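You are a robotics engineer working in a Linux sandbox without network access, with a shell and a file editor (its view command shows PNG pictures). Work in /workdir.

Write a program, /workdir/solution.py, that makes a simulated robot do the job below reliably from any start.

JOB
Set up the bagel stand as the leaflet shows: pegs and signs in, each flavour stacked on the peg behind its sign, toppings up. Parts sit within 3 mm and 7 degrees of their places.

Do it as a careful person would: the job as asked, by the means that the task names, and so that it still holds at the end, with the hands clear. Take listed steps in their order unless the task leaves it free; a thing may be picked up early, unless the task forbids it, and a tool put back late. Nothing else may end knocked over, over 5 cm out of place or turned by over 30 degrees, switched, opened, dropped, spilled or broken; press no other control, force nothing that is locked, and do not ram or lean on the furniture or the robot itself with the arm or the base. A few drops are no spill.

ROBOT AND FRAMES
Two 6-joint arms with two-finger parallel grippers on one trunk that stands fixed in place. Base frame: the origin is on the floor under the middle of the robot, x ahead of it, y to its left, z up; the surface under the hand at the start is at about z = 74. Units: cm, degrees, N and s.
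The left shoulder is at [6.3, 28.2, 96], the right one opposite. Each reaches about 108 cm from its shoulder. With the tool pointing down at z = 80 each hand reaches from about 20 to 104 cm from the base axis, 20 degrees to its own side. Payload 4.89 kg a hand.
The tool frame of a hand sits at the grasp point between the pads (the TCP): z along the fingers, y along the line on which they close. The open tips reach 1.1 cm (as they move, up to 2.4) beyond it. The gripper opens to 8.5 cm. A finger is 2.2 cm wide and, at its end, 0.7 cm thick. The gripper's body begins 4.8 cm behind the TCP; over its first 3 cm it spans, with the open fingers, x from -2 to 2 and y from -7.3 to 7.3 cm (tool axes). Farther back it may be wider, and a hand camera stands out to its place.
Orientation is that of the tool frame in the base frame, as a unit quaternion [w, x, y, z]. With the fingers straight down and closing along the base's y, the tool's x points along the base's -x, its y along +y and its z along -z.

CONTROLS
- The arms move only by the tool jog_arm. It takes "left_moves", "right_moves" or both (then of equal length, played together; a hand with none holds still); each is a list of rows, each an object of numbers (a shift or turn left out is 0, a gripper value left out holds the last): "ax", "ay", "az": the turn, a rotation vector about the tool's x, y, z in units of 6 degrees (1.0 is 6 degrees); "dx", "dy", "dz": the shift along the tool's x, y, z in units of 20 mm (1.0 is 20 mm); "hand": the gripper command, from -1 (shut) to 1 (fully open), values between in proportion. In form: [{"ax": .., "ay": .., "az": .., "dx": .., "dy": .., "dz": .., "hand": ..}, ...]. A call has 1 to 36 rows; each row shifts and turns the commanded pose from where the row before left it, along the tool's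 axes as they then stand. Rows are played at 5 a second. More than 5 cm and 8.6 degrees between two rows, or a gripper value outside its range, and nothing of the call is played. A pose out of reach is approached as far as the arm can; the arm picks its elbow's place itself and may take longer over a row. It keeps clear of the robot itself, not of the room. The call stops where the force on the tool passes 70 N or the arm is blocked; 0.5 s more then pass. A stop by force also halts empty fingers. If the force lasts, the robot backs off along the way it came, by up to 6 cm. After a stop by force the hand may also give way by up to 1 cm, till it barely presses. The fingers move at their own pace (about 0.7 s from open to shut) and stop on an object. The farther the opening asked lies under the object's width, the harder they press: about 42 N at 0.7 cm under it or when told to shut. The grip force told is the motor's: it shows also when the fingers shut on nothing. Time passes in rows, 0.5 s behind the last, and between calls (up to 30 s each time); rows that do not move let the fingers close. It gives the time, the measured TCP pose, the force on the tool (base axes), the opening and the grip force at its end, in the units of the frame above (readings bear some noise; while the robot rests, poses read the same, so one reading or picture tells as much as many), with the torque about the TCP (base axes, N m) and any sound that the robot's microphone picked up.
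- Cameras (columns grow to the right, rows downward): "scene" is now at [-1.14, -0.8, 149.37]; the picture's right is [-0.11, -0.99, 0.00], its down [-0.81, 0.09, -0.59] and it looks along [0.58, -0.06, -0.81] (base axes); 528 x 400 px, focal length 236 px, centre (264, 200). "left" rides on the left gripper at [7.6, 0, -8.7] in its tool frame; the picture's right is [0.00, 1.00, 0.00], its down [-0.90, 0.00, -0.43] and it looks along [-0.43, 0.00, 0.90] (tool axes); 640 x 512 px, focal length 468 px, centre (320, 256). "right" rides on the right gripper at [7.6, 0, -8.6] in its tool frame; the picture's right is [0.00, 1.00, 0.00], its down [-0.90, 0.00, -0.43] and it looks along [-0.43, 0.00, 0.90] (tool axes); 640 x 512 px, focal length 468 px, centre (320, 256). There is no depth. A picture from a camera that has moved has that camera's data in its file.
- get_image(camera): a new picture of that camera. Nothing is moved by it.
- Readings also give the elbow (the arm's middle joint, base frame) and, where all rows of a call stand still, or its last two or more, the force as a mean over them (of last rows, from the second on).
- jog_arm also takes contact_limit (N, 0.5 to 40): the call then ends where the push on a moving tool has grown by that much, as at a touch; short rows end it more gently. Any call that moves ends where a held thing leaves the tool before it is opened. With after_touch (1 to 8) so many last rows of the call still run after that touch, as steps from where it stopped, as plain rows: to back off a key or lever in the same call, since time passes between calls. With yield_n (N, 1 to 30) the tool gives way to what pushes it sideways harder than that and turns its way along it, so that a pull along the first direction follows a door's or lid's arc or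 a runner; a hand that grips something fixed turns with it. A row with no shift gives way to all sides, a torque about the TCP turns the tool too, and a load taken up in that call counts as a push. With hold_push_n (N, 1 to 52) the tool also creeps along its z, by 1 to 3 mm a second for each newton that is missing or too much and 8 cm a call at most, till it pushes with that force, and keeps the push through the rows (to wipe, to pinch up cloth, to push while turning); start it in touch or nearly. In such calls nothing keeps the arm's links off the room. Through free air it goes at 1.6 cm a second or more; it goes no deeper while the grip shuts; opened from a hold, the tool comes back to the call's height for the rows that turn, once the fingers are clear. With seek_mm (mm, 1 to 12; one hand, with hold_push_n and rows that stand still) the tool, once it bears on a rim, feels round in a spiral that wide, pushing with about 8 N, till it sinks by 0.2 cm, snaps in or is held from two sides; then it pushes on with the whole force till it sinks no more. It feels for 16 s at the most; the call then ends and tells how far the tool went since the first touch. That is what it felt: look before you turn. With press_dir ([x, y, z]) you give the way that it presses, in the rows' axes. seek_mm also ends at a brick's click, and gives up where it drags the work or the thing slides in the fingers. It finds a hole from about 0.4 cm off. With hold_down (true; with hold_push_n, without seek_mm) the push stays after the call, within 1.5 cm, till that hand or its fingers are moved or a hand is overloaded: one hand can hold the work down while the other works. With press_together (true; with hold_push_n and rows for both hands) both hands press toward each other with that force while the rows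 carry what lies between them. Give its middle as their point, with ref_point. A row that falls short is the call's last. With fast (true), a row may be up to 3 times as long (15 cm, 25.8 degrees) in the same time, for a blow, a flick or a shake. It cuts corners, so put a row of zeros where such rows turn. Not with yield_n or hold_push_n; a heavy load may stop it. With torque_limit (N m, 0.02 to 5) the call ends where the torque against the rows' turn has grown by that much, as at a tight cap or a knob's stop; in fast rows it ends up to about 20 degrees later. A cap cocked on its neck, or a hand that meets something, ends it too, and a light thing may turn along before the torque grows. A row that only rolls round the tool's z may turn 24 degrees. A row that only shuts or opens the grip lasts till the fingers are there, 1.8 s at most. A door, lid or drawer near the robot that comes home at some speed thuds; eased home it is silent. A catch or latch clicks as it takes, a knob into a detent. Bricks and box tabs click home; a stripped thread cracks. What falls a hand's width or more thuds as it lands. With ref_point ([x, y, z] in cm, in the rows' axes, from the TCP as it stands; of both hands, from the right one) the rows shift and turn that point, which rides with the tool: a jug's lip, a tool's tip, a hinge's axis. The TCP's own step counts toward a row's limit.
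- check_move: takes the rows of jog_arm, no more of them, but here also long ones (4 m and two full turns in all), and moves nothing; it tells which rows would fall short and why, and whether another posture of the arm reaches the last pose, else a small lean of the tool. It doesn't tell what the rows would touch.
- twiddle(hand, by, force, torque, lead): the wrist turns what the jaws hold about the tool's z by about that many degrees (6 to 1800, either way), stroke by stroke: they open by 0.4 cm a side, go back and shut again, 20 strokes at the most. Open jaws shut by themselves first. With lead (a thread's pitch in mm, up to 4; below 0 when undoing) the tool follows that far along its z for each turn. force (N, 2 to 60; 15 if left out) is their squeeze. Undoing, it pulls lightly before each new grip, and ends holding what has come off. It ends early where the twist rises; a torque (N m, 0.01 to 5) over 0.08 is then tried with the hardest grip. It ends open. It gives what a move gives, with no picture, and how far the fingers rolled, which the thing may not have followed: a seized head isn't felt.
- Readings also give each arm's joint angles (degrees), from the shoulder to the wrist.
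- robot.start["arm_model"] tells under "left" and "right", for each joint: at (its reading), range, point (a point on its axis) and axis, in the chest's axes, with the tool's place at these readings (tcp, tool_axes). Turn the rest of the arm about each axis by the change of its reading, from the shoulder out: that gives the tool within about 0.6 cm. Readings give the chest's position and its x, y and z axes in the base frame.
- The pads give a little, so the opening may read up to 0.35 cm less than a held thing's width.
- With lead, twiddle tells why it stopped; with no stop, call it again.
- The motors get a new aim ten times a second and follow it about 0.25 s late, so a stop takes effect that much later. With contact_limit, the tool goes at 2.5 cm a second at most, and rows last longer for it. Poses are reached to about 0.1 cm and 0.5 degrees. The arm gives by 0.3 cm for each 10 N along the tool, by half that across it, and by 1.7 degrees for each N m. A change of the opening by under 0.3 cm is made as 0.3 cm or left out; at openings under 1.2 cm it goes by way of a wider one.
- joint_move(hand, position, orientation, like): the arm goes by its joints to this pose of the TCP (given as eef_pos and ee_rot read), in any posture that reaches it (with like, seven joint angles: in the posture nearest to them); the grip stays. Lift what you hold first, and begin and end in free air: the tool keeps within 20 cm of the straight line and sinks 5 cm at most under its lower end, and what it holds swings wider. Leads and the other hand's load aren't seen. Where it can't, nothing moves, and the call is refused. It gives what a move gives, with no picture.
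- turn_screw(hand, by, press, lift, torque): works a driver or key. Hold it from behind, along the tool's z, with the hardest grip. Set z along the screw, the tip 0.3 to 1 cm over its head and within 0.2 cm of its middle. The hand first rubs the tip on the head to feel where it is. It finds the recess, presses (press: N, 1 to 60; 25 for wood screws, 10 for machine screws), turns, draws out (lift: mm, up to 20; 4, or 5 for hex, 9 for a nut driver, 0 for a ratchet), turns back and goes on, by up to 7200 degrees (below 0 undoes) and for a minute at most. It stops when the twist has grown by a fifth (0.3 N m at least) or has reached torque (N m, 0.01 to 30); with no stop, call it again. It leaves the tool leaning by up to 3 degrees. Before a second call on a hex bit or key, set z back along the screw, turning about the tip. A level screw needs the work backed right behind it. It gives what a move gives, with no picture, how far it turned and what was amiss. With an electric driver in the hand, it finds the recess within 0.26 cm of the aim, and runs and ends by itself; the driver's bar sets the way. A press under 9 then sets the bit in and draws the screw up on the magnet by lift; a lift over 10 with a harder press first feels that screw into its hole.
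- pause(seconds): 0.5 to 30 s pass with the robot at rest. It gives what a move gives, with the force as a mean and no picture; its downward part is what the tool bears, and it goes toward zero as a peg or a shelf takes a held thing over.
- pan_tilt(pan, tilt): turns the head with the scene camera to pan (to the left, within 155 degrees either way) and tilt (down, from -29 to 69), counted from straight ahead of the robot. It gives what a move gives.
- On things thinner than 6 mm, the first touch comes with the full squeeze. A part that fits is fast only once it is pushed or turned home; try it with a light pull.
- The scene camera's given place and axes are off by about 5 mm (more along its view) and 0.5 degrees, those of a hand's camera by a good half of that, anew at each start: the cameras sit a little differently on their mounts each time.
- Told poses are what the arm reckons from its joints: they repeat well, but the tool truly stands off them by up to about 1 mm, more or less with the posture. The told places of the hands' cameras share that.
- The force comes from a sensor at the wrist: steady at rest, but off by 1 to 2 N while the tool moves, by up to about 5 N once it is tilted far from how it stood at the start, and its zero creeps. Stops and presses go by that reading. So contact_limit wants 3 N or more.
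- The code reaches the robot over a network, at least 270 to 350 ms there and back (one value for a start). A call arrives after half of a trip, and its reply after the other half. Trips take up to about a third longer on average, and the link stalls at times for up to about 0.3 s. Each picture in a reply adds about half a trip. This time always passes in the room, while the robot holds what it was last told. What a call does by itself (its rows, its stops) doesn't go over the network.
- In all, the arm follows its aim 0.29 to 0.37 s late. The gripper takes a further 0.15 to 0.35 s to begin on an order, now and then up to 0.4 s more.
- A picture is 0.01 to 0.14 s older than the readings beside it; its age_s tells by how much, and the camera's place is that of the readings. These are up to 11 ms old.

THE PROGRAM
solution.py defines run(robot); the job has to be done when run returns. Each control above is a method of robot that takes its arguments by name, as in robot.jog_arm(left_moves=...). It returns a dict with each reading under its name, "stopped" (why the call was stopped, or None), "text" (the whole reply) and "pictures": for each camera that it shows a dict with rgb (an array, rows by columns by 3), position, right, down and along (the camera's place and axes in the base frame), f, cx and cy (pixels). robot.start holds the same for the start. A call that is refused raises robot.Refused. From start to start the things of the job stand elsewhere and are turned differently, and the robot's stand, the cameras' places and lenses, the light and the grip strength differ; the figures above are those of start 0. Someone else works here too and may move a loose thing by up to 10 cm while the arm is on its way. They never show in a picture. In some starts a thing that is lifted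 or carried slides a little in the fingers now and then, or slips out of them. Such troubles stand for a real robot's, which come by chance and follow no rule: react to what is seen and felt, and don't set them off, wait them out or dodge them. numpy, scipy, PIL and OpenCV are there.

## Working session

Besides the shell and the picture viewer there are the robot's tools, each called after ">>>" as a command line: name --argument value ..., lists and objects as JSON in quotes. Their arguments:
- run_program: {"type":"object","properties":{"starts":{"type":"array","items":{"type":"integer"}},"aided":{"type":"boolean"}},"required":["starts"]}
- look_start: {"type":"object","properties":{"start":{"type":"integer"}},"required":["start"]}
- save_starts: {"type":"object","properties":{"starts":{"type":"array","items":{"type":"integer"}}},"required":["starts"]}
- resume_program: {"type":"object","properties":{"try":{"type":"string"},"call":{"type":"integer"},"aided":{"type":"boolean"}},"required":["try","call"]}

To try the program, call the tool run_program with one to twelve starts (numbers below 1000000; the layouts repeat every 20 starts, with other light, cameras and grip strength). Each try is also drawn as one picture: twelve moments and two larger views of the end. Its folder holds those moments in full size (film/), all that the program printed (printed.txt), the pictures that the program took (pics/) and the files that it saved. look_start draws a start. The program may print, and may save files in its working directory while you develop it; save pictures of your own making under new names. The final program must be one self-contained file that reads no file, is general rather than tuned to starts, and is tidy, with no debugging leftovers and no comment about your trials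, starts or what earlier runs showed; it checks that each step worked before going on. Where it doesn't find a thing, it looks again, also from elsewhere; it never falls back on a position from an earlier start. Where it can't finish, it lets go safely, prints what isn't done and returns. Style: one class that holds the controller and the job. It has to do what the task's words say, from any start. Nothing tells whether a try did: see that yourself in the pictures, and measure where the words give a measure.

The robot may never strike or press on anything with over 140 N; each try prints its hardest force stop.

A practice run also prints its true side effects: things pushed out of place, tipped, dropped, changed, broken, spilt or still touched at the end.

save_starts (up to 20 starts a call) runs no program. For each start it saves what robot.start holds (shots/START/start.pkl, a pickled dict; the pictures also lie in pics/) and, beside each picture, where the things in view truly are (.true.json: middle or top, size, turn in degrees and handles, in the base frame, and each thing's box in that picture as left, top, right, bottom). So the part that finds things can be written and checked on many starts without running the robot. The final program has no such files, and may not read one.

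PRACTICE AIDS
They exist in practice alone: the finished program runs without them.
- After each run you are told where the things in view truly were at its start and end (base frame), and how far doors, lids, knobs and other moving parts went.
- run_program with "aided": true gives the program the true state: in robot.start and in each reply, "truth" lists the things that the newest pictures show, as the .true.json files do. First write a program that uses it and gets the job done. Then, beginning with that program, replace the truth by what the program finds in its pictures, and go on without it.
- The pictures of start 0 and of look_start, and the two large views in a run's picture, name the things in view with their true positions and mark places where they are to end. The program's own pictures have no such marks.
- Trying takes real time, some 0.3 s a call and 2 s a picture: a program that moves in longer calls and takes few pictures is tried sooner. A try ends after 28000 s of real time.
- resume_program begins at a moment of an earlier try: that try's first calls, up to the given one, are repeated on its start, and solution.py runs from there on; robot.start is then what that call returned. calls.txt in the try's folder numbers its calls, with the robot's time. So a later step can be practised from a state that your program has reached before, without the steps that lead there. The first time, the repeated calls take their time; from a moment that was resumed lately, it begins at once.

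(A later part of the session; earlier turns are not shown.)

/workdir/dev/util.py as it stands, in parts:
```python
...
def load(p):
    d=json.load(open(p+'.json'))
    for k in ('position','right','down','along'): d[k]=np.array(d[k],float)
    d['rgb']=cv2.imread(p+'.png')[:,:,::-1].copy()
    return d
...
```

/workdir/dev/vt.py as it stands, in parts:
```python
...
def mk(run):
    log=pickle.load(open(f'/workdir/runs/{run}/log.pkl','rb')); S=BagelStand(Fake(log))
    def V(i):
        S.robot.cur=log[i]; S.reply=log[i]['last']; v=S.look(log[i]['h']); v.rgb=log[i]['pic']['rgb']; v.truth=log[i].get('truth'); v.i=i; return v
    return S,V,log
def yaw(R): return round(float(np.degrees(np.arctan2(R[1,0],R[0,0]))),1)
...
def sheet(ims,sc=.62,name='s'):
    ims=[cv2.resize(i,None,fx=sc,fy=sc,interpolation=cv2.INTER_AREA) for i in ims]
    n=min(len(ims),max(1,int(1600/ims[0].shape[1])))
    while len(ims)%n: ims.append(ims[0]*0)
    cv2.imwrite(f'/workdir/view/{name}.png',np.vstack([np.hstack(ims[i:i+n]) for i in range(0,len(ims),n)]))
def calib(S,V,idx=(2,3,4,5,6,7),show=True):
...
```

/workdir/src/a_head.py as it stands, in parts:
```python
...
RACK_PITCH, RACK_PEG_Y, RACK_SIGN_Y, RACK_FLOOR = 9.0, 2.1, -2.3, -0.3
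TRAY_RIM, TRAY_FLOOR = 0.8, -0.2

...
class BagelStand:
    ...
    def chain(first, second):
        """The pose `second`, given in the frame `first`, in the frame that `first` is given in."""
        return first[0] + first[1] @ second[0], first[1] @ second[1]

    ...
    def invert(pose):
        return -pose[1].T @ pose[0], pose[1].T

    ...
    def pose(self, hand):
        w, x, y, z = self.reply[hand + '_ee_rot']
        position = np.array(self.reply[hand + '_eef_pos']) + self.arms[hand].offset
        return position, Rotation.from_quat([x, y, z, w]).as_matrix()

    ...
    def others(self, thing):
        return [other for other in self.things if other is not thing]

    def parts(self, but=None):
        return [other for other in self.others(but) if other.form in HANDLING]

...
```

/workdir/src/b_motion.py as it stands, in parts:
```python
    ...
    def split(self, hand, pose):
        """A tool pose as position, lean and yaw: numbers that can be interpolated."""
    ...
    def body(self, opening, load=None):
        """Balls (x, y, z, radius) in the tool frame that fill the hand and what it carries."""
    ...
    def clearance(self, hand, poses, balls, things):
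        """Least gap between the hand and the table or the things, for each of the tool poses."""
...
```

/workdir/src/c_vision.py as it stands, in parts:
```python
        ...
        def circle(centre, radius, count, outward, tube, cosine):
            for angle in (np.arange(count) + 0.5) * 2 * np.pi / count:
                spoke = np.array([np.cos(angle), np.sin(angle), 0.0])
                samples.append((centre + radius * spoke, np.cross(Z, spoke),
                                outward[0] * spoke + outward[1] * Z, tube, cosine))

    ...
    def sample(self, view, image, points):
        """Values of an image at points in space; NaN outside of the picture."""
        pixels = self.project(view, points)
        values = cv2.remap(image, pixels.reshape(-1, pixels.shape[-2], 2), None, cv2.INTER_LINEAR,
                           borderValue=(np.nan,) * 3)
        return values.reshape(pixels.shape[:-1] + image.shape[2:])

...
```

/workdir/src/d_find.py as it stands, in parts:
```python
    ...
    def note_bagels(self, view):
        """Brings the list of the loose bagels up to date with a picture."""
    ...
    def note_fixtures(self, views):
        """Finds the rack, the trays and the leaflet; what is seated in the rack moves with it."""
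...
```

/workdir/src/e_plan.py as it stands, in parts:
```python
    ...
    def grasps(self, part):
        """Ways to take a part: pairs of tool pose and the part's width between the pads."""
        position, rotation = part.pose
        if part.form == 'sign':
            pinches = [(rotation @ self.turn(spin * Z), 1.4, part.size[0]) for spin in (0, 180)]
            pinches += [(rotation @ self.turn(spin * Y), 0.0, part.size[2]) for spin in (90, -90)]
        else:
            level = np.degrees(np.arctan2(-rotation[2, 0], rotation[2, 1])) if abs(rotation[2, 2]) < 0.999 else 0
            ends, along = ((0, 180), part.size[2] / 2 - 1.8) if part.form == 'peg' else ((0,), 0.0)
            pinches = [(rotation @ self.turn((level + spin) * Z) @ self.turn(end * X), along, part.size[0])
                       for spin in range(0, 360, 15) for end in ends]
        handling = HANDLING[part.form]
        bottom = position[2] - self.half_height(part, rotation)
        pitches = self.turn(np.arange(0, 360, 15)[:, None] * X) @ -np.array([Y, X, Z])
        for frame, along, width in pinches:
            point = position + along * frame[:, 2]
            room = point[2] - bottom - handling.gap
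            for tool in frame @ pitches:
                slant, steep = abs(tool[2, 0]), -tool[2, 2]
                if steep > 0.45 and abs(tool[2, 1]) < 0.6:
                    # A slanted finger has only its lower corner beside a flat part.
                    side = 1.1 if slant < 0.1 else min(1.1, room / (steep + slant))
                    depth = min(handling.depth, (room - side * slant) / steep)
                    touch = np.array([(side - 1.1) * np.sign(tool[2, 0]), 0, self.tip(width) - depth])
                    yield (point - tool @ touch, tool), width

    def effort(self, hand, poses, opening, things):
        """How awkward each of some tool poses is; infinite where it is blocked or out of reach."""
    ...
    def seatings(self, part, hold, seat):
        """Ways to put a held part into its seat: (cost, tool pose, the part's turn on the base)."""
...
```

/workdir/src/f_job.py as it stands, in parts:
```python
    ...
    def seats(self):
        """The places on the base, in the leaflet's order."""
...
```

```bash
cd /workdir; cat dev/vt.py dev/t6.py dev/sheet.py dev/lib2.py; ls dev runs
```

```text
import pickle,sys,time,numpy as np,cv2
np.set_printoptions(suppress=True,linewidth=200,precision=2)
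import os
src=''.join(open('/workdir/src/'+f).read() for f in sorted(os.listdir('/workdir/src')) if f[0] in 'abcdefg' and f.endswith('.py'))
exec(compile(src,'stand','exec'),globals())
class Fake:
    def __init__(s,log): s.log=log; s.start=log[0]['last']
    def get_image(s,camera): return {'pictures':{camera:s.cur['pic']}}
def mk(run):
    log=pickle.load(open(f'/workdir/runs/{run}/log.pkl','rb')); S=BagelStand(Fake(log))
    def V(i):
        S.robot.cur=log[i]; S.reply=log[i]['last']; v=S.look(log[i]['h']); v.rgb=log[i]['pic']['rgb']; v.truth=log[i].get('truth'); v.i=i; return v
    return S,V,log
def yaw(R): return round(float(np.degrees(np.arctan2(R[1,0],R[0,0]))),1)
def draw(S,v,items,mask=True):
    im=v.rgb[:,:,::-1].copy()
    if mask: cv2.drawContours(im,cv2.findContours(v.fingers,cv2.RETR_LIST,cv2.CHAIN_APPROX_NONE)[0],-1,(255,0,0),1)
    for c,pose in items:
        P,N,on=S.silhouette(S.contours[c] if isinstance(c,str) else c,pose,v.eye)
        for u in S.project(v,P[on]): cv2.circle(im,(int(u[0]*8),int(u[1]*8)),12,(0,255,0),-1,cv2.LINE_AA,3)
    im=cv2.rotate(im,cv2.ROTATE_180); cv2.putText(im,str(getattr(v,'i','')),(5,500),0,.8,(0,255,255),2); return im
def sheet(ims,sc=.62,name='s'):
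    ims=[cv2.resize(i,None,fx=sc,fy=sc,interpolation=cv2.INTER_AREA) for i in ims]
    n=min(len(ims),max(1,int(1600/ims[0].shape[1])))
    while len(ims)%n: ims.append(ims[0]*0)
    cv2.imwrite(f'/workdir/view/{name}.png',np.vstack([np.hstack(ims[i:i+n]) for i in range(0,len(ims),n)]))
def calib(S,V,idx=(2,3,4,5,6,7),show=True):
    vs=[V(i) for i in idx]; t=time.time()
    f=S.detect('base',vs[:1]); pose=f[0][1]; best=[]
    for fl in (0,180):
        m=[S.unlikeness(vs[0],'base')]; p=S.fit(S.marks,(pose[0],S.turn(fl*Z)@pose[1]),vs[:1],m,np.array([1,1,0,0,0,3.]))
        best.append((float(S.rate(S.marks,p,vs[:1],m,.2)),p))
    best.sort(key=lambda a:-a[0]); base=S.thing('base',best[0][1]); r,pose=S.calibrate(vs[0].hand,vs[1:],base); a=S.arms[vs[0].hand]
    b=[t for t in vs[0].truth if 'base' in t['name']][0]
    if show: print([round(x[0],2) for x in f[:3]],[round(x[0],2) for x in best],'cal',round(float(r),2),pose[0]-b['centre'],yaw(pose[1]),b['yaw'],a.camera_shift,S.angles(a.camera_turn),a.white,round(time.time()-t,1))
    a.offset=np.array([0,0,75.3-pose[0][2]]); base.pose=(pose[0]+a.offset,pose[1]); return base
from vt import *
for s in (0,5,9,12):
    S,V,log=mk(f'013_start{s}'); S.base=calib(S,V,show=False); S.things=[S.base]; t=time.time()
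    vs=[V(i) for i in (0,2,1)]; print(S.find_base(vs[0]) is not None,S.find_base(vs[1])[0]); S.note_fixtures(vs)
    for v in vs: S.note_bagels(v)
    q=iter((8,9)); S.view=lambda *a: V(next(q)); S.note_rack([t for t in S.things if t.kind=='rack'][0])
    T=log[2]['truth']; out=[]
    for th in S.things:
        c=[u for u in T if u['name']==th.kind]; e=min([th.pose[0]-u['centre'] for u in c],key=np.linalg.norm) if c else th.pose[0]
        out.append(f"{th.kind} {e[:2]}")
    print(s,len(S.things),round(time.time()-t,1),'; '.join(out))
    if s==0:
      for seat in S.seats():
        t=time.time(); part=[x for x in S.things if x.kind==seat.kind and not x.placed][0]; P=S.plans(part,seat); p=P[0]
        print('  ',seat.kind,len(P),p.hand,round(p.cost,2),S.split(p.hand,p.pick),S.split(p.hand,p.goal),round(time.time()-t,2))
        part.pose=S.seat_pose(seat); part.placed=True; part.support=S.base
    r=[]
    for i in range(24,len(log)):
        v=V(i)
        for u in v.truth:
            if 'bagel' in u['name'] and u['tilt'] in (0,180) and np.linalg.norm(v.eye-u['centre'])<30:
                b=S.thing(u['name'],(np.array(u['centre']),np.eye(3))); S.things=[]; c,side=S.surface(b,v); d=S.speckle(c)
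                if np.isfinite(d).mean()>.7: r.append((u['name'][:4]+str(u['tilt']),round(float(np.linalg.norm(v.eye-u['centre']))),round(float(np.nanpercentile(d,93))*1000),round(float(np.nanpercentile(d,40))*1000)))
    print('   ',' '.join(f"{a}/{b}:{c},{d}" for a,b,c,d in sorted(set(r))[::2]+[x for x in r if '180' in x[0]]))
import pickle,sys,cv2,numpy as np
# usage: sheet.py scale run:idx,idx run:idx ...
sc=float(sys.argv[1]); ims=[]
for a in sys.argv[2:]:
    r,idx=a.split(':'); log=pickle.load(open(f'/workdir/runs/{r}/log.pkl','rb'))
    for i in map(int,idx.split(',')):
        im=cv2.rotate(log[i]['pic']['rgb'][:,:,::-1].copy(),cv2.ROTATE_180)
        cv2.putText(im,f"{r[4:]} {i} {log[i].get('tag','')}",(5,500),0,.8,(0,255,255),2); ims.append(cv2.resize(im,None,fx=sc,fy=sc,interpolation=cv2.INTER_AREA if sc<1 else cv2.INTER_CUBIC))
n=min(len(ims),max(1,int(1600/ims[0].shape[1])))
while len(ims)%n: ims.append(ims[0]*0)
cv2.imwrite('/workdir/view/s.png',np.vstack([np.hstack(ims[i:i+n]) for i in range(0,len(ims),n)]))
import numpy as np, pickle, time
from scipy.spatial.transform import Rotation as Rot
np.set_printoptions(suppress=True,linewidth=200,precision=2)
DOWN=np.diag([-1.,1,-1]); UP=np.array([0,0,1.])
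def turn(axis,deg): return Rot.from_rotvec(np.array(axis,float)*deg,degrees=True).as_matrix()
def rz(d): return turn(UP,d)
def tool(yaw,pitch=0): return rz(yaw)@turn([0,1,0],pitch)@DOWN
SH={'left':np.array([6.3,28.2]),'right':np.array([6.3,-28.2])}
class C:
    def __init__(s,robot):
        s.r=robot; s.last=robot.start; s.aim={h:s.pose(h) for h in SH}; s.log=[]; s.truth=robot.start.get('truth')
    def pose(s,h):
        q=s.last[h+'_ee_rot']; return np.array(s.last[h+'_eef_pos'],float), Rot.from_quat([*q[1:],q[0]]).as_matrix()
    def split(s,h,p,R):
        ax=np.cross(-UP,R[:,2]); a=np.arctan2(np.linalg.norm(ax),-R[2,2]); t=ax/(np.linalg.norm(ax)+1e-9)*a
        F=Rot.from_rotvec(-t).as_matrix()@R@DOWN; yaw=np.degrees(np.arctan2(F[1,0],F[0,0]))
        d=p[:2]-SH[h]; c=np.degrees(np.arctan2(d[1],d[0]))
        return np.r_[p,np.degrees(t),(yaw-c+180)%360-180+c]
    def rows(s,h,way,step=4.,ang=7.5):
        p0,R0=s.aim[h]; a=s.split(h,p0,R0); rows=[]
        for p,R in way:
            b=s.split(h,np.array(p,float),R)
            n=int(max(1,np.ceil(np.linalg.norm(b[:3]-a[:3])/step),np.ceil(np.linalg.norm(b[3:]-a[3:])/ang)))
            for i in range(1,n+1):
                c=a+(b-a)*i/n; R1=turn(c[3:6],1)@tool(c[6])
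                rows.append(dict(zip(('dx','dy','dz','ax','ay','az'),map(float,np.r_[R0.T@(c[:3]-p0)/2,Rot.from_matrix(R0.T@R1).as_rotvec(degrees=True)/6]))))
                p0,R0=c[:3],R1
            a=b
        return rows
    def go(s,h,p,R=None,step=4.,w=None,show=False,**kw):
        R=s.aim[h][1] if R is None else R; p=np.array(p,float)
        rows=s.rows(h,[(p,R)],step)
        if w is not None: rows[0]['hand']=w/8.5*2-1
        for i in range(0,len(rows),36):
            s.last=s.r.jog_arm(**{h+'_moves':rows[i:i+36]},**kw)
            if s.last['stopped']: break
        p1,R1=s.pose(h); e=np.linalg.norm(p1-p); er=Rot.from_matrix(R.T@R1).magnitude()*57.3
        s.aim[h]=(p,R) if not s.last['stopped'] and e<.15 and er<.6 else (p1,R1)
        if show or e>.5 and not kw: print(h,'go',p,'err',p1-p,round(er,1),s.last['stopped'],s.last['clock'],'F',s.last[h+'_ft_force'],'w',s.last[h+'_grip_width'],s.last[h+'_finger_force'])
        s.truth=s.last.get('truth',s.truth)
        return s.last
    def grip(s,h,w,n=5):
        s.last=s.r.jog_arm(**{h+'_moves':[dict(hand=w/8.5*2-1)]*n})
        if s.last['stopped']: s.aim[h]=s.pose(h); s.last=s.r.jog_arm(**{h+'_moves':[dict(hand=w/8.5*2-1)]*n})
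        s.truth=s.last.get('truth',s.truth)
        return s.last[h+'_grip_width'],s.last[h+'_finger_force']
    def pic(s,h,tag=''):
        r=s.r.get_image(camera=h); s.truth=r.get('truth')
        s.log.append(dict(h=h,tag=tag,last={k:v for k,v in s.last.items() if k not in('pictures','truth','arm_model')},pic=r['pictures'][h],truth=r.get('truth')))
        return r
    def view(s,h,target,dist,yaw,lean,tag='',w=None):
        R=tool(yaw,25.5-lean); d=R@np.array([-.43,0,.9]); d/=np.linalg.norm(d)
        s.go(h,np.array(target)-dist*d-R@np.array([7.6,0,-8.7]),R,w=w); return s.pic(h,tag)
    def dump(s): pickle.dump(s.log,open('log.pkl','wb'))
    def find(s,name,near=None):
        c=[t for t in s.truth if name in t['name']]
        if near is not None: c.sort(key=lambda t:np.linalg.norm(np.array(t['centre'][:2])-near[:2]))
        return c[0]
dev:
cal1.py
col.py
e1.py
exp_dist.py
lib0.py
lib1.py
lib2.py
m2.py
mont.py
r1.py
sheet.py
t1.py
t2.py
t3.py
t4.py
t5.py
t6.py
tab.py
util.py
vt.py

runs:
002_start1
003_start0
004_start0
004_start2
004_start3
005_start0
006_start0
007_start1
007_start2
007_start3
007_start4
007_start5
007_start6
008_start4
009_start0
010_start4
011_start4
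012_start1
012_start10
012_start11
012_start12
012_start13
012_start7
012_start8
012_start9
013_start0
013_start12
013_start5
013_start9
```

```bash
cd /workdir; tail -n 12 src/c_vision.py; head -n 24 src/d_find.py; cd dev; python3 t6.py 2>&1 | tail -20
```

```text
                misses.append(miss)
                noise.append(np.full(len(miss), 0.5 * pixel + 0.15 * reach))
            state += self.solve(np.vstack(slopes), np.hstack(misses), np.hstack(noise), prior, state)
            arm.camera_shift, arm.camera_turn = state[:3].copy(), self.turn(state[3:6])
            pose = base.pose[0] + state[6:9], self.turn(state[9] * Z) @ base.pose[1]
            for view in views:
                self.mount(view)
        rating = self.rate(self.marks, pose, views, maps, 0.15)
        spots = pose[0] + np.mgrid[-11:12:2, -2.5:0.5, BASE_TOP:2].reshape(3, -1).T @ pose[1].T
        arm.white = np.nanmedian([self.sample(view, view.colours, spots) for view in views], (0, 1)) * [1, 1, 0]
        return rating, pose

    # ------------------------------------------------------------------ finding things

    def view(self, hand, target, distance, swing, lean):
        """Looks at a point from a distance, leaning from the vertical and swung round from the
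        arm's own direction; from farther off, or more upright, where that is not free."""
        arm = self.arms[hand]
        if arm.load is None:
            self.use(hand)
        balls = self.body(8.5, arm.load)
        for share, more in itertools.product((1.0, 0.6, 0.2), (0, 3, 6, 10)):
            rotation = self.tool(self.bearing(hand, target) + swing * max(share, 0.5), 25.5 - lean * share)
            position = target - rotation @ (np.array([7.6, 0, -8.7]) + (distance + more) * np.array([-0.43, 0, 0.9]))
            poses = position[None], rotation[None]
            if (position[2] > 90 and self.clearance(hand, poses, balls, self.things)[0] > 2
                    and 24 < self.wrist(hand, poses)[1][0] < 80):
                self.travel(hand, (position, rotation), opening=None if arm.load else 8.5)
                break
        return self.look(hand)

    def overview(self, x, y, swing=0.0):
        """A picture from high above a place on the table."""
        target = np.array([x, y, TABLE + 1])
        hand = self.hand_for(target)
        return self.view(hand, target, 56, swing - self.bearing(hand, target), 15)
True [48.83 -5.94 75.3 ]
0 21 3.0 base [48.87 -5.99]; rack [63.84 -4.79]; tray [47.07 23.62]; tray [ 57.1  -33.53]; leaflet [85.9  -2.25]; flax bagel [0.2  0.34]; flax bagel [0.12 0.39]; sesame bagel [0.25 0.35]; sesame bagel [0.2  0.44]; beetroot bagel [0.18 0.4 ]; flax bagel [-0.08  0.05]; sesame bagel [-0.11  0.16]; sesame bagel [-0.1   0.19]; beetroot bagel [14.37 -5.01]; beetroot bagel [-0.04  0.14]; sesame sign [0.16 0.11]; beetroot sign [-0.01  0.06]; flax sign [0.05 0.06]; short peg [ 0.13 -0.02]; short peg [0.16 0.01]; long peg [0.05 0.05]
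   short peg 82 left 1.09 [ 65.23   4.48  81.74   0.    -0.     0.   -26.2 ] [ 49.91   2.97  82.14  -0.     0.     0.   -23.77] 1.13
   long peg 82 right 1.06 [ 66.45 -13.45  83.74   0.    -0.     0.    18.8 ] [50.86 -5.78 84.14 -0.    0.    0.   21.23] 1.13
   short peg 82 right 1.04 [65.86 -4.49 81.74  0.   -0.    0.   18.8 ] [ 51.81 -14.53  82.14  -0.     0.     0.    21.23] 1.12
Traceback (most recent call last):
  File "/workdir/dev/t6.py", line 14, in <module>
    t=time.time(); part=[x for x in S.things if x.kind==seat.kind and not x.placed][0]; P=S.plans(part,seat); p=P[0]
                                                                                                                ~^^^
IndexError: list index out of range
```

```bash
cd /workdir/dev; cat > t7.py <<'E'
from vt import *
S,V,log=mk('013_start0'); S.base=calib(S,V,show=False); S.things=[S.base]
vs=[V(i) for i in (0,2,1)]; S.note_fixtures(vs)
for v in vs: S.note_bagels(v)
seat=S.seats()[3]
part=[x for x in S.things if x.kind==seat.kind][0]
print(part.pose)
g=list(S.grasps(part)); print(len(g))
tools=[t for t,w in g]
for hand in SIDES:
    c=S.effort(hand,tools,6.6,S.others(part)); print(np.sort(c)[:50])
    for i in np.argsort(c)[:3]:
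        hold=S.chain(S.invert(tools[i]),part.pose); print(S.split(hand,tools[i]),hold[0],hold[1][2,2])
        o=S.seatings(part,hold,seat); print(len(o))
        if o: print(o[0][1][0], S.effort(hand,[x[1] for x in o],6.6,S.others(part)))
v=[(t[1][2,2],t[0][2]) for t in tools]; print(sorted(set((round(a,2),round(b,2)) for a,b in v)))
E
python3 t7.py
```

```text
(array([56.1 , 20.14, 75.4 ]), array([[-0.94,  0.35,  0.  ],
       [-0.35, -0.94, -0.  ],
       [ 0.  , -0.  ,  1.  ]]))
216
[1.21 2.39 2.39 2.68 2.82 2.88 3.01 3.12 3.51 3.65 3.66 3.74 3.98 4.01 4.07 4.07 4.08 4.09 4.11 4.14 4.31 4.89 4.97 5.02 5.26 5.28 5.36 5.45 5.55 5.6  5.76 5.87 6.03 6.12 6.13 6.22 6.33 6.39 6.4
 6.41 7.   7.11 7.13 7.13 7.14 7.18 7.28 7.4  7.46 7.51]
[ 55.93  20.28  76.87 -19.   -23.22   0.   -39.29] [0.55 0.   1.38] -0.8660254037844387
0
[ 55.96  19.98  76.87  23.22 -19.     0.    50.71] [0.55 0.   1.38] -0.8660254037844387
0
[ 55.93  20.28  76.87 -19.   -23.22   0.   140.71] [-0.55 -0.    1.38] -0.8660254037844386
0
[ 1.95  1.95  2.27  2.4   3.07  3.08  3.33  3.34  3.51  3.57  3.67  3.88  4.15  4.45  4.55  4.65  4.88  4.99  5.71  5.87  5.99  6.15  6.37  6.5   6.51  6.63  6.71  6.9   7.15  7.18  7.25  7.47  7.67
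  7.75  7.76  7.93  8.03  8.15  8.23  8.56  8.56  8.74  8.96  9.71  9.73  9.87 11.2    inf   inf   inf]
[ 55.93  20.28  76.87 -19.   -23.22   0.   -39.29] [0.55 0.   1.38] -0.8660254037844387
0
[ 55.93  20.28  76.87 -19.   -23.22   0.   140.71] [-0.55 -0.    1.38] -0.8660254037844386
0
[ 55.96  19.98  76.87  23.22 -19.     0.    50.71] [0.55 0.   1.38] -0.8660254037844387
0
[(np.float64(-1.0), np.float64(76.58)), (np.float64(-0.97), np.float64(76.8)), (np.float64(-0.87), np.float64(76.87)), (np.float64(-0.71), np.float64(76.79)), (np.float64(-0.5), np.float64(76.57))]
```

```bash
cd /workdir/dev; cat >> t7.py <<'E'
print('----')
vt=[t for t in tools if t[1][2,2]<-.99]
print(S.effort('left',vt,6.6,S.others(part)))
P=tuple(np.array(c) for c in zip(*vt))
for th in S.others(part): print(th.kind,th.pose[0],S.clearance('left',P,S.body(6.6),[th])[:12])
hold=S.chain(S.invert(vt[0]),part.pose); o=S.seatings(part,hold,seat); print(o[0][1][0],S.effort('left',[x[1] for x in o],6.6,S.others(part)))
E
python3 t7.py | sed -n '/----/,$p'
```

```text
----
[ inf  inf 6.12  inf  inf  inf  inf  inf  inf  inf  inf  inf  inf  inf 7.4   inf  inf  inf  inf  inf  inf  inf  inf  inf]
base [48.87 -5.99 75.3 ] [0.88 0.88 0.88 0.88 0.88 0.88 0.88 0.88 0.88 0.88 0.88 0.88]
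rack [63.82 -4.78 74.9 ] [0.88 0.88 0.88 0.88 0.88 0.88 0.88 0.88 0.88 0.88 0.88 0.88]
tray [47.09 23.61 74.6 ] [-0.32 -0.28 -0.08 -0.32 -0.29 -0.32 -0.25 -0.32 -0.2  -0.22 -0.32 -0.29]
tray [ 57.07 -33.56  74.6 ] [0.88 0.88 0.88 0.88 0.88 0.88 0.88 0.88 0.88 0.88 0.88 0.88]
leaflet [85.9  -2.25 90.  ] [0.88 0.88 0.88 0.88 0.88 0.88 0.88 0.88 0.88 0.88 0.88 0.88]
flax bagel [42.42 27.09 75.4 ] [0.88 0.88 0.88 0.88 0.88 0.88 0.88 0.88 0.88 0.88 0.88 0.88]
sesame bagel [51.11 27.84 75.4 ] [0.88 0.88 0.88 0.88 0.88 0.88 0.88 0.88 0.88 0.88 0.88 0.88]
sesame bagel [38.73 18.86 75.4 ] [0.88 0.88 0.88 0.88 0.88 0.88 0.88 0.88 0.88 0.88 0.88 0.88]
beetroot bagel [47.38 19.6  75.4 ] [0.88 0.88 0.88 0.88 0.88 0.88 0.88 0.88 0.88 0.88 0.88 0.88]
flax bagel [ 64.72 -27.84  75.4 ] [0.88 0.88 0.88 0.88 0.88 0.88 0.88 0.88 0.88 0.88 0.88 0.88]
sesame bagel [ 53.49 -38.24  75.4 ] [0.88 0.88 0.88 0.88 0.88 0.88 0.88 0.88 0.88 0.88 0.88 0.88]
sesame bagel [ 56.19 -29.7   75.4 ] [0.88 0.88 0.88 0.88 0.88 0.88 0.88 0.88 0.88 0.88 0.88 0.88]
beetroot bagel [ 62.06 -36.6   75.4 ] [0.88 0.88 0.88 0.88 0.88 0.88 0.88 0.88 0.88 0.88 0.88 0.88]
beetroot bagel [ 47.66 -31.46  75.4 ] [0.88 0.88 0.88 0.88 0.88 0.88 0.88 0.88 0.88 0.88 0.88 0.88]
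[49.91  2.97 79.75] [0.55 0.62 0.73 0.85 1.01 1.19 1.4  1.63 1.89  inf  inf 2.   1.73 1.48 1.27 1.07 0.91 0.77 0.66 0.57 0.52 0.48 0.48 0.5 ]
```

```bash
cd /workdir; ls shots/0 shots/0/pics; python3 - <<'E'
import json,glob,numpy as np
np.set_printoptions(suppress=True,linewidth=200,precision=1)
for s in range(20):
    T={}
    for f in glob.glob(f'shots/{s}/pics/*.true.json'):
        d=json.load(open(f))
        d=d if isinstance(d,list) else d.get('things',d)
        for t in d: T[(t['name'],tuple(np.round(t.get('centre',t.get('top')),1)))]=t
    trays=[t for t in T.values() if 'tray' in t['name']]
    if s==0: print(trays[:1],set(t['name'] for t in T.values()))
    out=[]
    for t in T.values():
        if 'bagel' in t['name'] and 'base' not in t['name'] and trays:
            tr=min(trays,key=lambda u:np.linalg.norm(np.subtract(u['centre'],t['centre'])))
            a=np.radians(tr['yaw']); d=np.subtract(t['centre'],tr['centre'])[:2]; l=np.array([d@[np.cos(a),np.sin(a)],d@[-np.sin(a),np.cos(a)]])
            out.append(l)
    print(s,len(trays),*out)
E
```

```text
shots/0:
pics
start.pkl

shots/0/pics:
000_left.json
000_left.png
000_left.true.json
000_right.json
000_right.png
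000_right.true.json
000_scene.json
000_scene.png
000_scene.true.json
[] {'flax bagel', 'marble stand base', 'long peg', 'short peg', 'beetroot bagel', 'sesame bagel', 'sesame sign', 'beetroot sign', 'flax sign'}
0 0
1 0
2 0
3 0
4 0
5 0
6 0
7 0
8 0
9 0
10 0
11 0
12 0
13 0
14 0
15 0
16 0
17 0
18 0
19 0
```

```bash
cd /workdir; python3 dev/sheet.py 1.2 013_start0:24,25; cat dev/e1.py | head -120
```

```text
def run(robot):
    c=C(robot); T0=robot.start['truth']
    try:
        b=c.find('base'); B=np.r_[b['centre'][:2],76.6]; by=b['yaw']
        pegs=sorted([t for t in T0 if 'peg' in t['name']],key=lambda t:-t['centre'][1]); signs=sorted([t for t in T0 if 'sign' in t['name']],key=lambda t:-t['centre'][1])
        ry=signs[0]['yaw']+90; K=(np.array(pegs[1]['centre'])+signs[1]['centre'])/2; K[2]=78
        r=robot.check_move(right_moves=c.rows('right',[(np.array([90,20,90.]),DOWN)],100,100)); print({k:v for k,v in r.items() if k!='truth'})
        r=robot.check_move(right_moves=c.rows('right',[(np.array([50,0,90.]),DOWN),(np.array([50,0,90.]),tool(-150))],100,60)); print({k:v for k,v in r.items() if k!='truth'})
        r=robot.check_move(right_moves=c.rows('right',[(np.array([50,0,90.]),DOWN)],100,60)); print({k:v for k,v in r.items() if k!='truth'})
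        c.view('left',[56,28,75],56,0,15,'survey'); c.go('left',[45,48,108],DOWN)
        c.view('right',[56,-28,75],56,0,15,'survey'); c.view('right',[56,0,75],56,0,15,'survey')
        for d,y,l in ((36,30,5),(26,-40,25),(26,30,40),(26,100,25),(22,30,0)): c.view('right',B,d,y,l,'base')
        c.view('right',K,32,ry,25,'rack'); c.view('right',K,26,ry+40,35,'rack')
        c.view('right',K+rz(ry)@[20,0,10],36,ry,55,'leaflet')
        # peg: looks, grip, carry, drop
        for t,f in ((pegs[1],.5),):
            P=np.array(t['centre']); top=P[2]+t['size'][2]/2; R=tool(ry)
            c.go('right',[P[0],P[1],top+9],R,w=4); c.pic('right','peg9')
            c.go('right',[P[0],P[1],top+3.5]); c.pic('right','peg3')
            c.go('right',[P[0],P[1],top-2],step=1); c.pic('right','peg0'); c.grip('right',0)
            c.go('right',[P[0],P[1],top+1],step=.5); c.go('right',[P[0],P[1],top+5]); c.pic('right','pegheld')
            H=B+rz(by)@[0,2,0]; c.go('right',[H[0],H[1],top+5]); c.go('right',[H[0],H[1],top+1]); c.pic('right','peghover')
            c.go('right',[H[0],H[1],top+5]); Q=P+(H-P)*f; c.go('right',[Q[0],Q[1],top+5]); c.grip('right',8.5)
        for t,f in ((signs[2],.45),(signs[0],.8)):
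            P=np.array(t['centre']); R=tool(ry)
            c.go('right',[*c.aim['right'][0][:2],92]); c.go('right',[P[0],P[1],92],R,w=6.8); c.go('right',[P[0],P[1],84]); c.pic('right','sign4')
            c.go('right',[P[0],P[1],79.5],step=.5,contact_limit=8); c.pic('right','sign0'); c.grip('right',5.3)
            c.go('right',[P[0],P[1],82],step=.5); c.go('right',[P[0],P[1],86]); c.pic('right','signheld')
            Q=P+(B-P)*f; c.go('right',[Q[0],Q[1],86]); c.pic('right','signheld'); c.grip('right',8.5)
        c.go('right',[*c.aim['right'][0][:2],92])
        bag=[t for t in T0 if 'bagel' in t['name'] and t['centre'][1]<-10]
        for t,tg in ((bag[0],B+rz(by)@[10,-6.6,0]),(bag[-1],B+[-16,-5,0])):
            P=np.array(t['centre'])
            c.go('right',[P[0],P[1],92],DOWN,w=6.6); c.pic('right','bagel15'); c.go('right',[P[0],P[1],80]); c.pic('right','bagel3')
            c.go('right',[P[0],P[1],76.9],step=.5,contact_limit=6); c.pic('right','bagel0')
            for w in (5.25,5.1,4.95):
                if c.grip('right',w)[1]>2.5: break
                c.grip('right',w+.5)
            c.go('right',[P[0],P[1],90]); c.go('right',[tg[0],tg[1],90]); c.pic('right','bagelheld'); c.grip('right',8.5)
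        c.view('right',[56,0,75],56,0,15,'survey2'); c.view('right',[45,0,75],45,30,5,'survey2')
        for t in [t for t in c.truth if 'base' not in t['name'] and all(np.abs(np.array(t['centre'])-u['centre']).max()>1 for u in T0) and abs(t['centre'][1])<19]:
            print(t['name'],t['centre'],t['yaw'],t['tilt'])
            for y in (-10,70): c.view('right',t['centre'],27,y,25,'lost '+t['name'])
    finally: c.dump()
```

```bash
cd /workdir/dev; cat > t8.py <<'E'
from vt import *
ims=[]
for s in (0,5,9,12):
    S,V,log=mk(f'013_start{s}'); S.base=calib(S,V,show=False); S.things=[S.base]
    vs=[V(i) for i in (0,2,1)]; S.note_fixtures(vs)
    for v in vs: S.note_bagels(v)
    for tr in [t for t in S.things if t.kind=='tray']:
        print(s,tr.pose[0],yaw(tr.pose[1]),*[((b.pose[0]-tr.pose[0])@tr.pose[1])[:2] for b in S.parts() if np.linalg.norm(b.pose[0]-tr.pose[0])<16])
    tr=min([t for t in S.things if t.kind=='tray'],key=lambda t:t.pose[0][1])
    v=V(24)
    y,x=np.mgrid[-10:10:.04,-15:15:.04]; P=tr.pose[0]+np.stack([x,-y,0*x+.6],-1)@tr.pose[1].T
    im=S.sample(v,np.float32(v.rgb),P); im=np.uint8(np.nan_to_num(im))[:,:,::-1].copy()
    for a,b in ((13,8.5),(12.2,7.7)):
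        for sx in (-1,1):
            for k in range(-8,9,2): cv2.circle(im,(int((sx*a+15)/.04),int((k+10)/.04)),1,(0,255,0),-1)
            for k in range(-12,13,2): cv2.circle(im,(int((k+15)/.04),int((sx*b+10)/.04)),1,(0,255,0),-1)
    ims.append(im)
sheet(ims,1)
E
python3 t8.py
```

```text
0 [47.09 23.61 74.6 ] -175.9 [-8.74  4.1 ] [ 4.4  -3.81] [-4.32 -3.93] [8.68 4.14] [-0.    4.02]
0 [ 57.07 -33.56  74.6 ] -168.5 [-8.64 -4.07] [4.44 3.87] [ 0.09 -3.95] [-4.29  3.98] [ 8.8  -3.94]
5 [62.62 18.27 74.6 ] -167.0 [8.87 3.55] [-4.16 -4.34] [0.11 3.61] [ 4.45 -3.98] [-8.68  3.93]
5 [ 54.34 -38.51  74.6 ] -154.1 [-8.85 -3.89] [-0.17 -3.96] [4.42 3.85] [ 8.63 -4.07] [-4.32  4.04]
9 [ 51.88 -32.36  74.6 ] -10.0 [8.9  3.91] [-4.35 -3.81] [0.15 3.92] [-8.58  4.09] [ 4.37 -4.03]
9 [64.4  24.74 74.6 ] -161.5 [0.   3.96] [ 4.72 -3.3 ] [8.99 4.73]
12 [ 51.88 -38.14  74.6 ] -9.8 [8.81 3.83] [0.02 3.86] [-8.69  3.99] [-4.35 -3.96] [ 4.38 -4.12]
12 [62.78 15.54 74.6 ] -8.7 [ 8.55 -3.97] [-8.72 -3.92] [4.09 3.98] [-0.11 -3.84] [-4.17  4.12]
```

View /workdir/view/s.png

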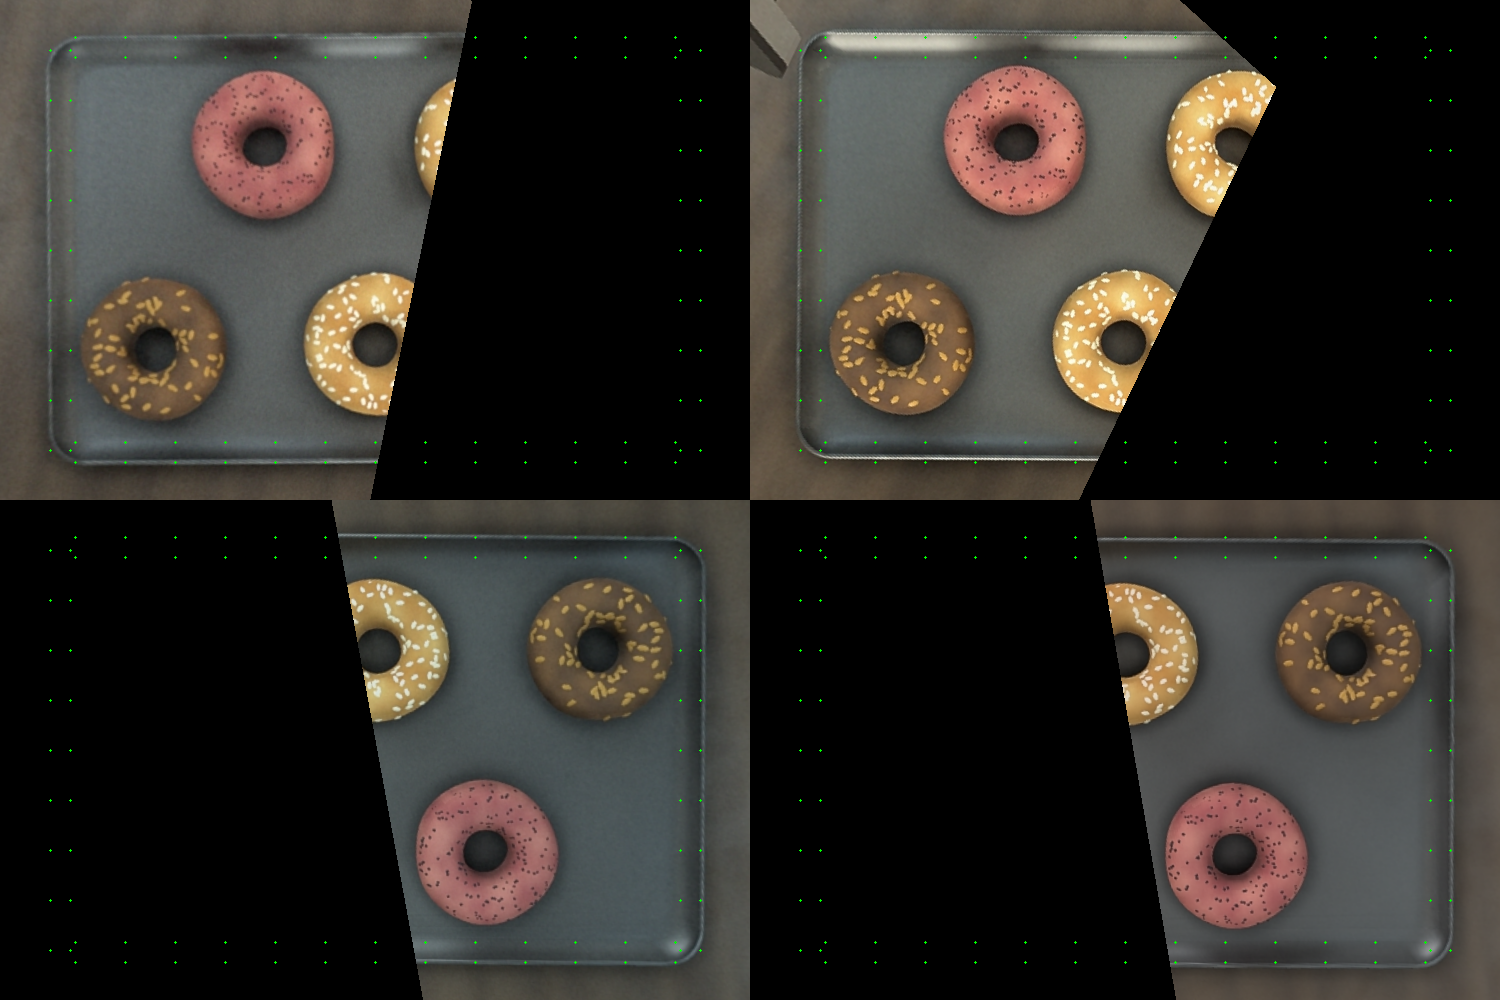

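```bash
cd /workdir; sed -i 's/TRAY_RIM, TRAY_FLOOR = 0.8, -0.2/TRAY_RIM, TRAY_FLOOR = 0.45, -0.2/' src/a_head.py
python3 - <<'E'
p='/workdir/src/e_plan.py'; s=open(p).read()
s=s.replace("for spin in range(0, 360, 15) for end in ends]","for spin in range(0, 360, 5 * len(ends) + 5) for end in ends]")
open(p,'w').write(s)
E
cd dev; python3 t6.py 2>&1 | cut -c1-900
```

```text
True [48.83 -5.94 75.3 ]
0 21 2.9 base [48.87 -5.99]; rack [63.84 -4.79]; tray [47.07 23.62]; tray [ 57.1  -33.53]; leaflet [85.9  -2.25]; flax bagel [0.2  0.34]; flax bagel [0.12 0.39]; sesame bagel [0.25 0.35]; sesame bagel [0.2  0.44]; beetroot bagel [0.18 0.4 ]; flax bagel [-0.08  0.05]; sesame bagel [-0.11  0.16]; sesame bagel [-0.1   0.19]; beetroot bagel [14.37 -5.01]; beetroot bagel [-0.04  0.14]; sesame sign [0.16 0.11]; beetroot sign [-0.01  0.06]; flax sign [0.05 0.06]; short peg [ 0.13 -0.02]; short peg [0.16 0.01]; long peg [0.05 0.05]
   short peg 82 left 1.09 [ 65.23   4.48  81.74   0.    -0.     0.   -26.2 ] [ 49.91   2.97  82.14  -0.     0.     0.   -23.77] 1.07
   long peg 82 right 1.06 [ 66.45 -13.45  83.74   0.    -0.     0.    18.8 ] [50.86 -5.78 84.14 -0.    0.    0.   21.23] 1.09
   short peg 82 right 1.04 [65.86 -4.49 81.74  0.   -0.    0.   18.8 ] [ 51.81 -14.53  82.14  -0.     0.     0.    21.23] 1.07
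   flax bagel 42 left 6.25 [ 56.1   20.14  76.58   0.     0.    -0.   -35.67] [ 49.91   2.97  79.75  -0.     0.     0.   -38.77] 0.58
   flax bagel 67 right 1.23 [42.42 27.09 76.58  0.    0.   -0.   50.73] [49.91  2.97 80.9  -0.    0.    0.   41.23] 0.83
   flax bagel 52 right 4.47 [ 64.72 -27.85  76.58   0.     0.    -0.    53.9 ] [49.91  2.97 82.9  -0.    0.    0.   51.23] 0.69
   sesame bagel 37 right 6.54 [38.75 18.85 76.58 -0.    0.    0.   53.69] [50.86 -5.78 81.75 -0.    0.    0.   41.23] 0.55
   sesame bagel 68 left 1.05 [ 51.1   27.84  76.58  -0.    -0.     0.   -44.92] [ 50.86  -5.78  81.75  -0.     0.     0.   -48.77] 0.86
   sesame bagel 34 right 1.05 [ 53.49 -38.24  76.58  -0.    -0.     0.   -39.16] [50.86 -5.78 82.9  -0.    0.    0.   -3.77] 0.52
   sesame bagel 67 right 1.12 [ 56.2  -29.71  76.58  -0.    -0.     0.   -36.75] [50.86 -5.78 84.9  -0.    0.    0.   -3.77] 0.86
   beetroot bagel 67 left 1.09 [ 47.38  19.6   76.58  -0.    -0.     0.   -50.61] [ 51.81 -14.53  79.75  -0.     0.     0.   -43.77] 0.86
   beetroot bagel 33 right 1.08 [ 62.07 -36.61  76.58  -0.    -0.     0.   -37.85] [ 51.81 -14.53  80.9   -0.     0.     0.   -18.77] 0.51
   beetroot bagel 51 right 4.81 [ 47.66 -31.46  76.58  -0.    -0.     0.    50.21] [ 51.81 -14.53  82.9   -0.     0.     0.    46.23] 0.72
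   flax sign 8 right 1.06 [ 62.05 -13.74  78.93   0.     0.    -0.     3.74] [43.54  2.28 79.33 -0.    0.    0.    6.23] 0.03
   sesame sign 12 right 1.1 [60.86  4.31 78.93  0.    0.   -0.    3.89] [44.5  -6.47 79.33 -0.    0.    0.    6.23] 0.05
   beetroot sign 12 right 0.96 [61.39 -4.74 78.93  0.   -0.    0.    3.62] [ 45.45 -15.22  79.33  -0.     0.     0.     6.23] 0.04
    beet0/14:86,9 beet0/16:80,8 beet0/27:51,7 beet0/28:39,7 flax0/14:131,12 flax0/27:102,11
True [ 51.68 -10.35  75.3 ]
5 21 3.1 base [ 51.72 -10.4 ]; rack [70.83 -8.86]; tray [62.62 18.27]; tray [ 54.34 -38.51]; leaflet [47.88 66.21]; sesame bagel [-0.2   0.39]; sesame bagel [-0.2   0.34]; beetroot bagel [-0.17  0.33]; flax bagel [-0.11  0.05]; flax bagel [-0.04  0.09]; flax bagel [0.   0.04]; sesame bagel [-0.04  0.12]; sesame bagel [-0.05  0.12]; beetroot bagel [-0.11  0.08]; beetroot bagel [15.1  -1.58]; sesame sign [ 0.03 -0.01]; beetroot sign [ 0.04 -0.09]; flax sign [ 0.06 -0.1 ]; short peg [-0.02 -0.1 ]; short peg [ 0.07 -0.04]; long peg [-0.01 -0.03]
    beet0/13:114,9 beet0/15:105,8 beet0/27:59,8 flax0/13:132,10 flax0/15:135,10 sesa0/30:70,13
True [46.71 -6.02 75.3 ]
9 19 3.0 base [46.66 -6.  ]; rack [72.   -8.06]; tray [ 51.88 -32.37]; tray [64.4  24.75]; leaflet [ 92.22 -11.15]; beetroot bagel [0.16 0.59]; flax bagel [ 0.03 -0.16]; flax bagel [0.17 0.08]; sesame bagel [-0.09  0.03]; sesame bagel [ 0.08 -0.08]; sesame bagel [ 0.   -0.03]; beetroot bagel [-0.06 -0.05]; beetroot bagel [ 11.28 -10.3 ]; sesame sign [0.06 0.06]; beetroot sign [-0.03 -0.04]; flax sign [-0.01 -0.01]; short peg [0.02 0.06]; short peg [0.02 0.06]; long peg [-0.07  0.04]
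    beet0/14:92,9 beet0/25:70,7 flax0/13:136,11 flax0/16:133,11 sesa0/28:105,19
False [ 50.27 -10.49  75.3 ]
12 21 3.0 base [ 50.3  -10.52]; rack [ 71.92 -11.41]; tray [ 51.87 -38.14]; tray [62.78 15.54]; leaflet [47.95 65.14]; flax bagel [-0.27 -0.08]; sesame bagel [-0.12 -0.02]; sesame bagel [-0.28 -0.14]; beetroot bagel [-0.2  -0.04]; flax bagel [ 0.11 -0.05]; flax bagel [0.17 0.05]; sesame bagel [0.06 0.06]; beetroot bagel [-0.01  0.07]; sesame bagel [0.13 0.01]; beetroot bagel [ 11.49 -10.14]; sesame sign [0.18 0.08]; beetroot sign [0.09 0.  ]; flax sign [0.08 0.01]; short peg [0.13 0.03]; short peg [ 0.12 -0.05]; long peg [ 0.09 -0.  ]
    beet0/13:111,8 beet0/15:103,8 beet0/27:55,7 flax0/12:140,9 flax0/15:135,7 flax180/27:10,3 flax180/29:27,4 sesa0/30:79,16 flax180/29:27,4 flax180/27:27,3 flax180/27:10,3
```

```bash
cd /workdir; ls runs/013_start0 runs/013_start0/pics | head -30; head -c 1500 runs/013_start0/calls.txt; cat runs/013_start0/pics/*right.json | head -c 700; df -h /workdir | tail -1; free -g | head -2
```

```text
runs/013_start0:
calls.txt
film
film.png
log.pkl
pics
printed.txt
solution.py

runs/013_start0/pics:
000_left.json
000_left.png
000_right.json
000_right.png
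000_scene.json
000_scene.png
005_left.json
005_left.png
009_right.json
009_right.png
012_right.json
012_right.png
014_right.json
014_right.png
017_right.json
017_right.png
019_right.json
019_right.png
022_right.json
022_right.png
1 0.2 s check_move
2 0.5 s check_move
3 0.8 s check_move
4 2.6 s jog_arm
5 2.9 s get_image
6 5.3 s jog_arm
7 7.5 s jog_arm
8 7.9 s get_image
9 10.4 s jog_arm
10 10.8 s get_image
11 12.9 s jog_arm
12 13.2 s get_image
13 16.4 s jog_arm
14 16.7 s get_image
15 19.9 s jog_arm
16 20.2 s get_image
17 23.4 s jog_arm
18 23.7 s get_image
19 26.9 s jog_arm
20 27.2 s get_image
21 29.3 s jog_arm
22 29.7 s get_image
23 32.0 s jog_arm
24 32.3 s get_image
25 34.9 s jog_arm
26 35.2 s get_image
27 37.1 s jog_arm
28 37.4 s get_image
29 38.9 s jog_arm
30 39.3 s get_image
31 41.6 s jog_arm
32 41.9 s get_image
33 44.6 s jog_arm
34 46.8 s jog_arm
35 48.0 s jog_arm
36 48.4 s get_image
37 50.3 s jog_arm
38 51.5 s jog_arm
39 51.9 s get_image
40 53.2 s jog_arm
41 54.6 s jog_arm
42 57.8 s jog_arm
43 59.0 s jog_arm
44 60.6 s jog_arm
45 61.9 s jog_arm
46 62.2 s get_image
47 65.2 s jog_arm
48 65.5 s get_image
49 68.3 s jog_arm
50 70.3 s jog_arm
51 71.5 s jog_arm
52 71.8 s get_image
53 73.3 s jog_arm
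54 73.7 s get_image
55 76.4 s jog_arm
56 77.8 s jog_arm
57 79.6 s jog_arm
58 80.9 s jog_arm
59 81.3 s get_image
60 84.2 s jog_arm
61 84.7 s get_image
62 87.4 s jog_arm
63 89.4 s jog_arm
64 90.6 s jog_arm
65 90.9 s get_image
66 92.8 s jog_arm
67 93.1 s get_image
68 95.7 s jog_arm
69 97.1 s jog_arm
70 99.5 s jog_arm
71 99.8 s get_image
72 101.7 s jog_arm
73 102.1 s get_image
74 104.6 s jog_arm
75 105.0 s get_image
76 107.5 s jog_arm
77 109.5 s jog_arm
78 111.8 s jog_arm
79 113.9 s jog_arm
80 116.1 s jog_arm
81 11{"position": [57.76, -32.93, 114.58], "right": [0.0006, 1.0, -0.0002], "down": [0.902, -0.0005, 0.4318], "along": [0.4318, -0.0004, -0.902], "f": 467.9, "cx": 320.0, "cy": 256.0, "age_s": 0.029}{"position": [41.43, -28.02, 129.11], "right": [0.0016, 1.0, 0.0001], "down": [0.9659, -0.0016, 0.2588], "along": [0.2588, -0.0003, -0.9659], "f": 467.9, "cx": 320.0, "cy": 256.0, "age_s": 0.035}{"position": [41.44, -0.07, 129.04], "right": [0.0011, 1.0, -0.0002], "down": [0.966, -0.0011, 0.2585], "along": [0.2585, -0.0004, -0.966], "f": 467.9, "cx": 320.0, "cy": 256.0, "age_s": 0.04}{"position": [46.04, -7.71, 112.46], "right": [-0.5005, 0.8657, 0.001], "down": [0.8625, 0.4984, 0.0881], "along": [0.0/dev/vda        252G  2.1G   80G   3% /
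               total        used        free      shared  buff/cache   available
Mem:               3           0           3           0           0           3
```

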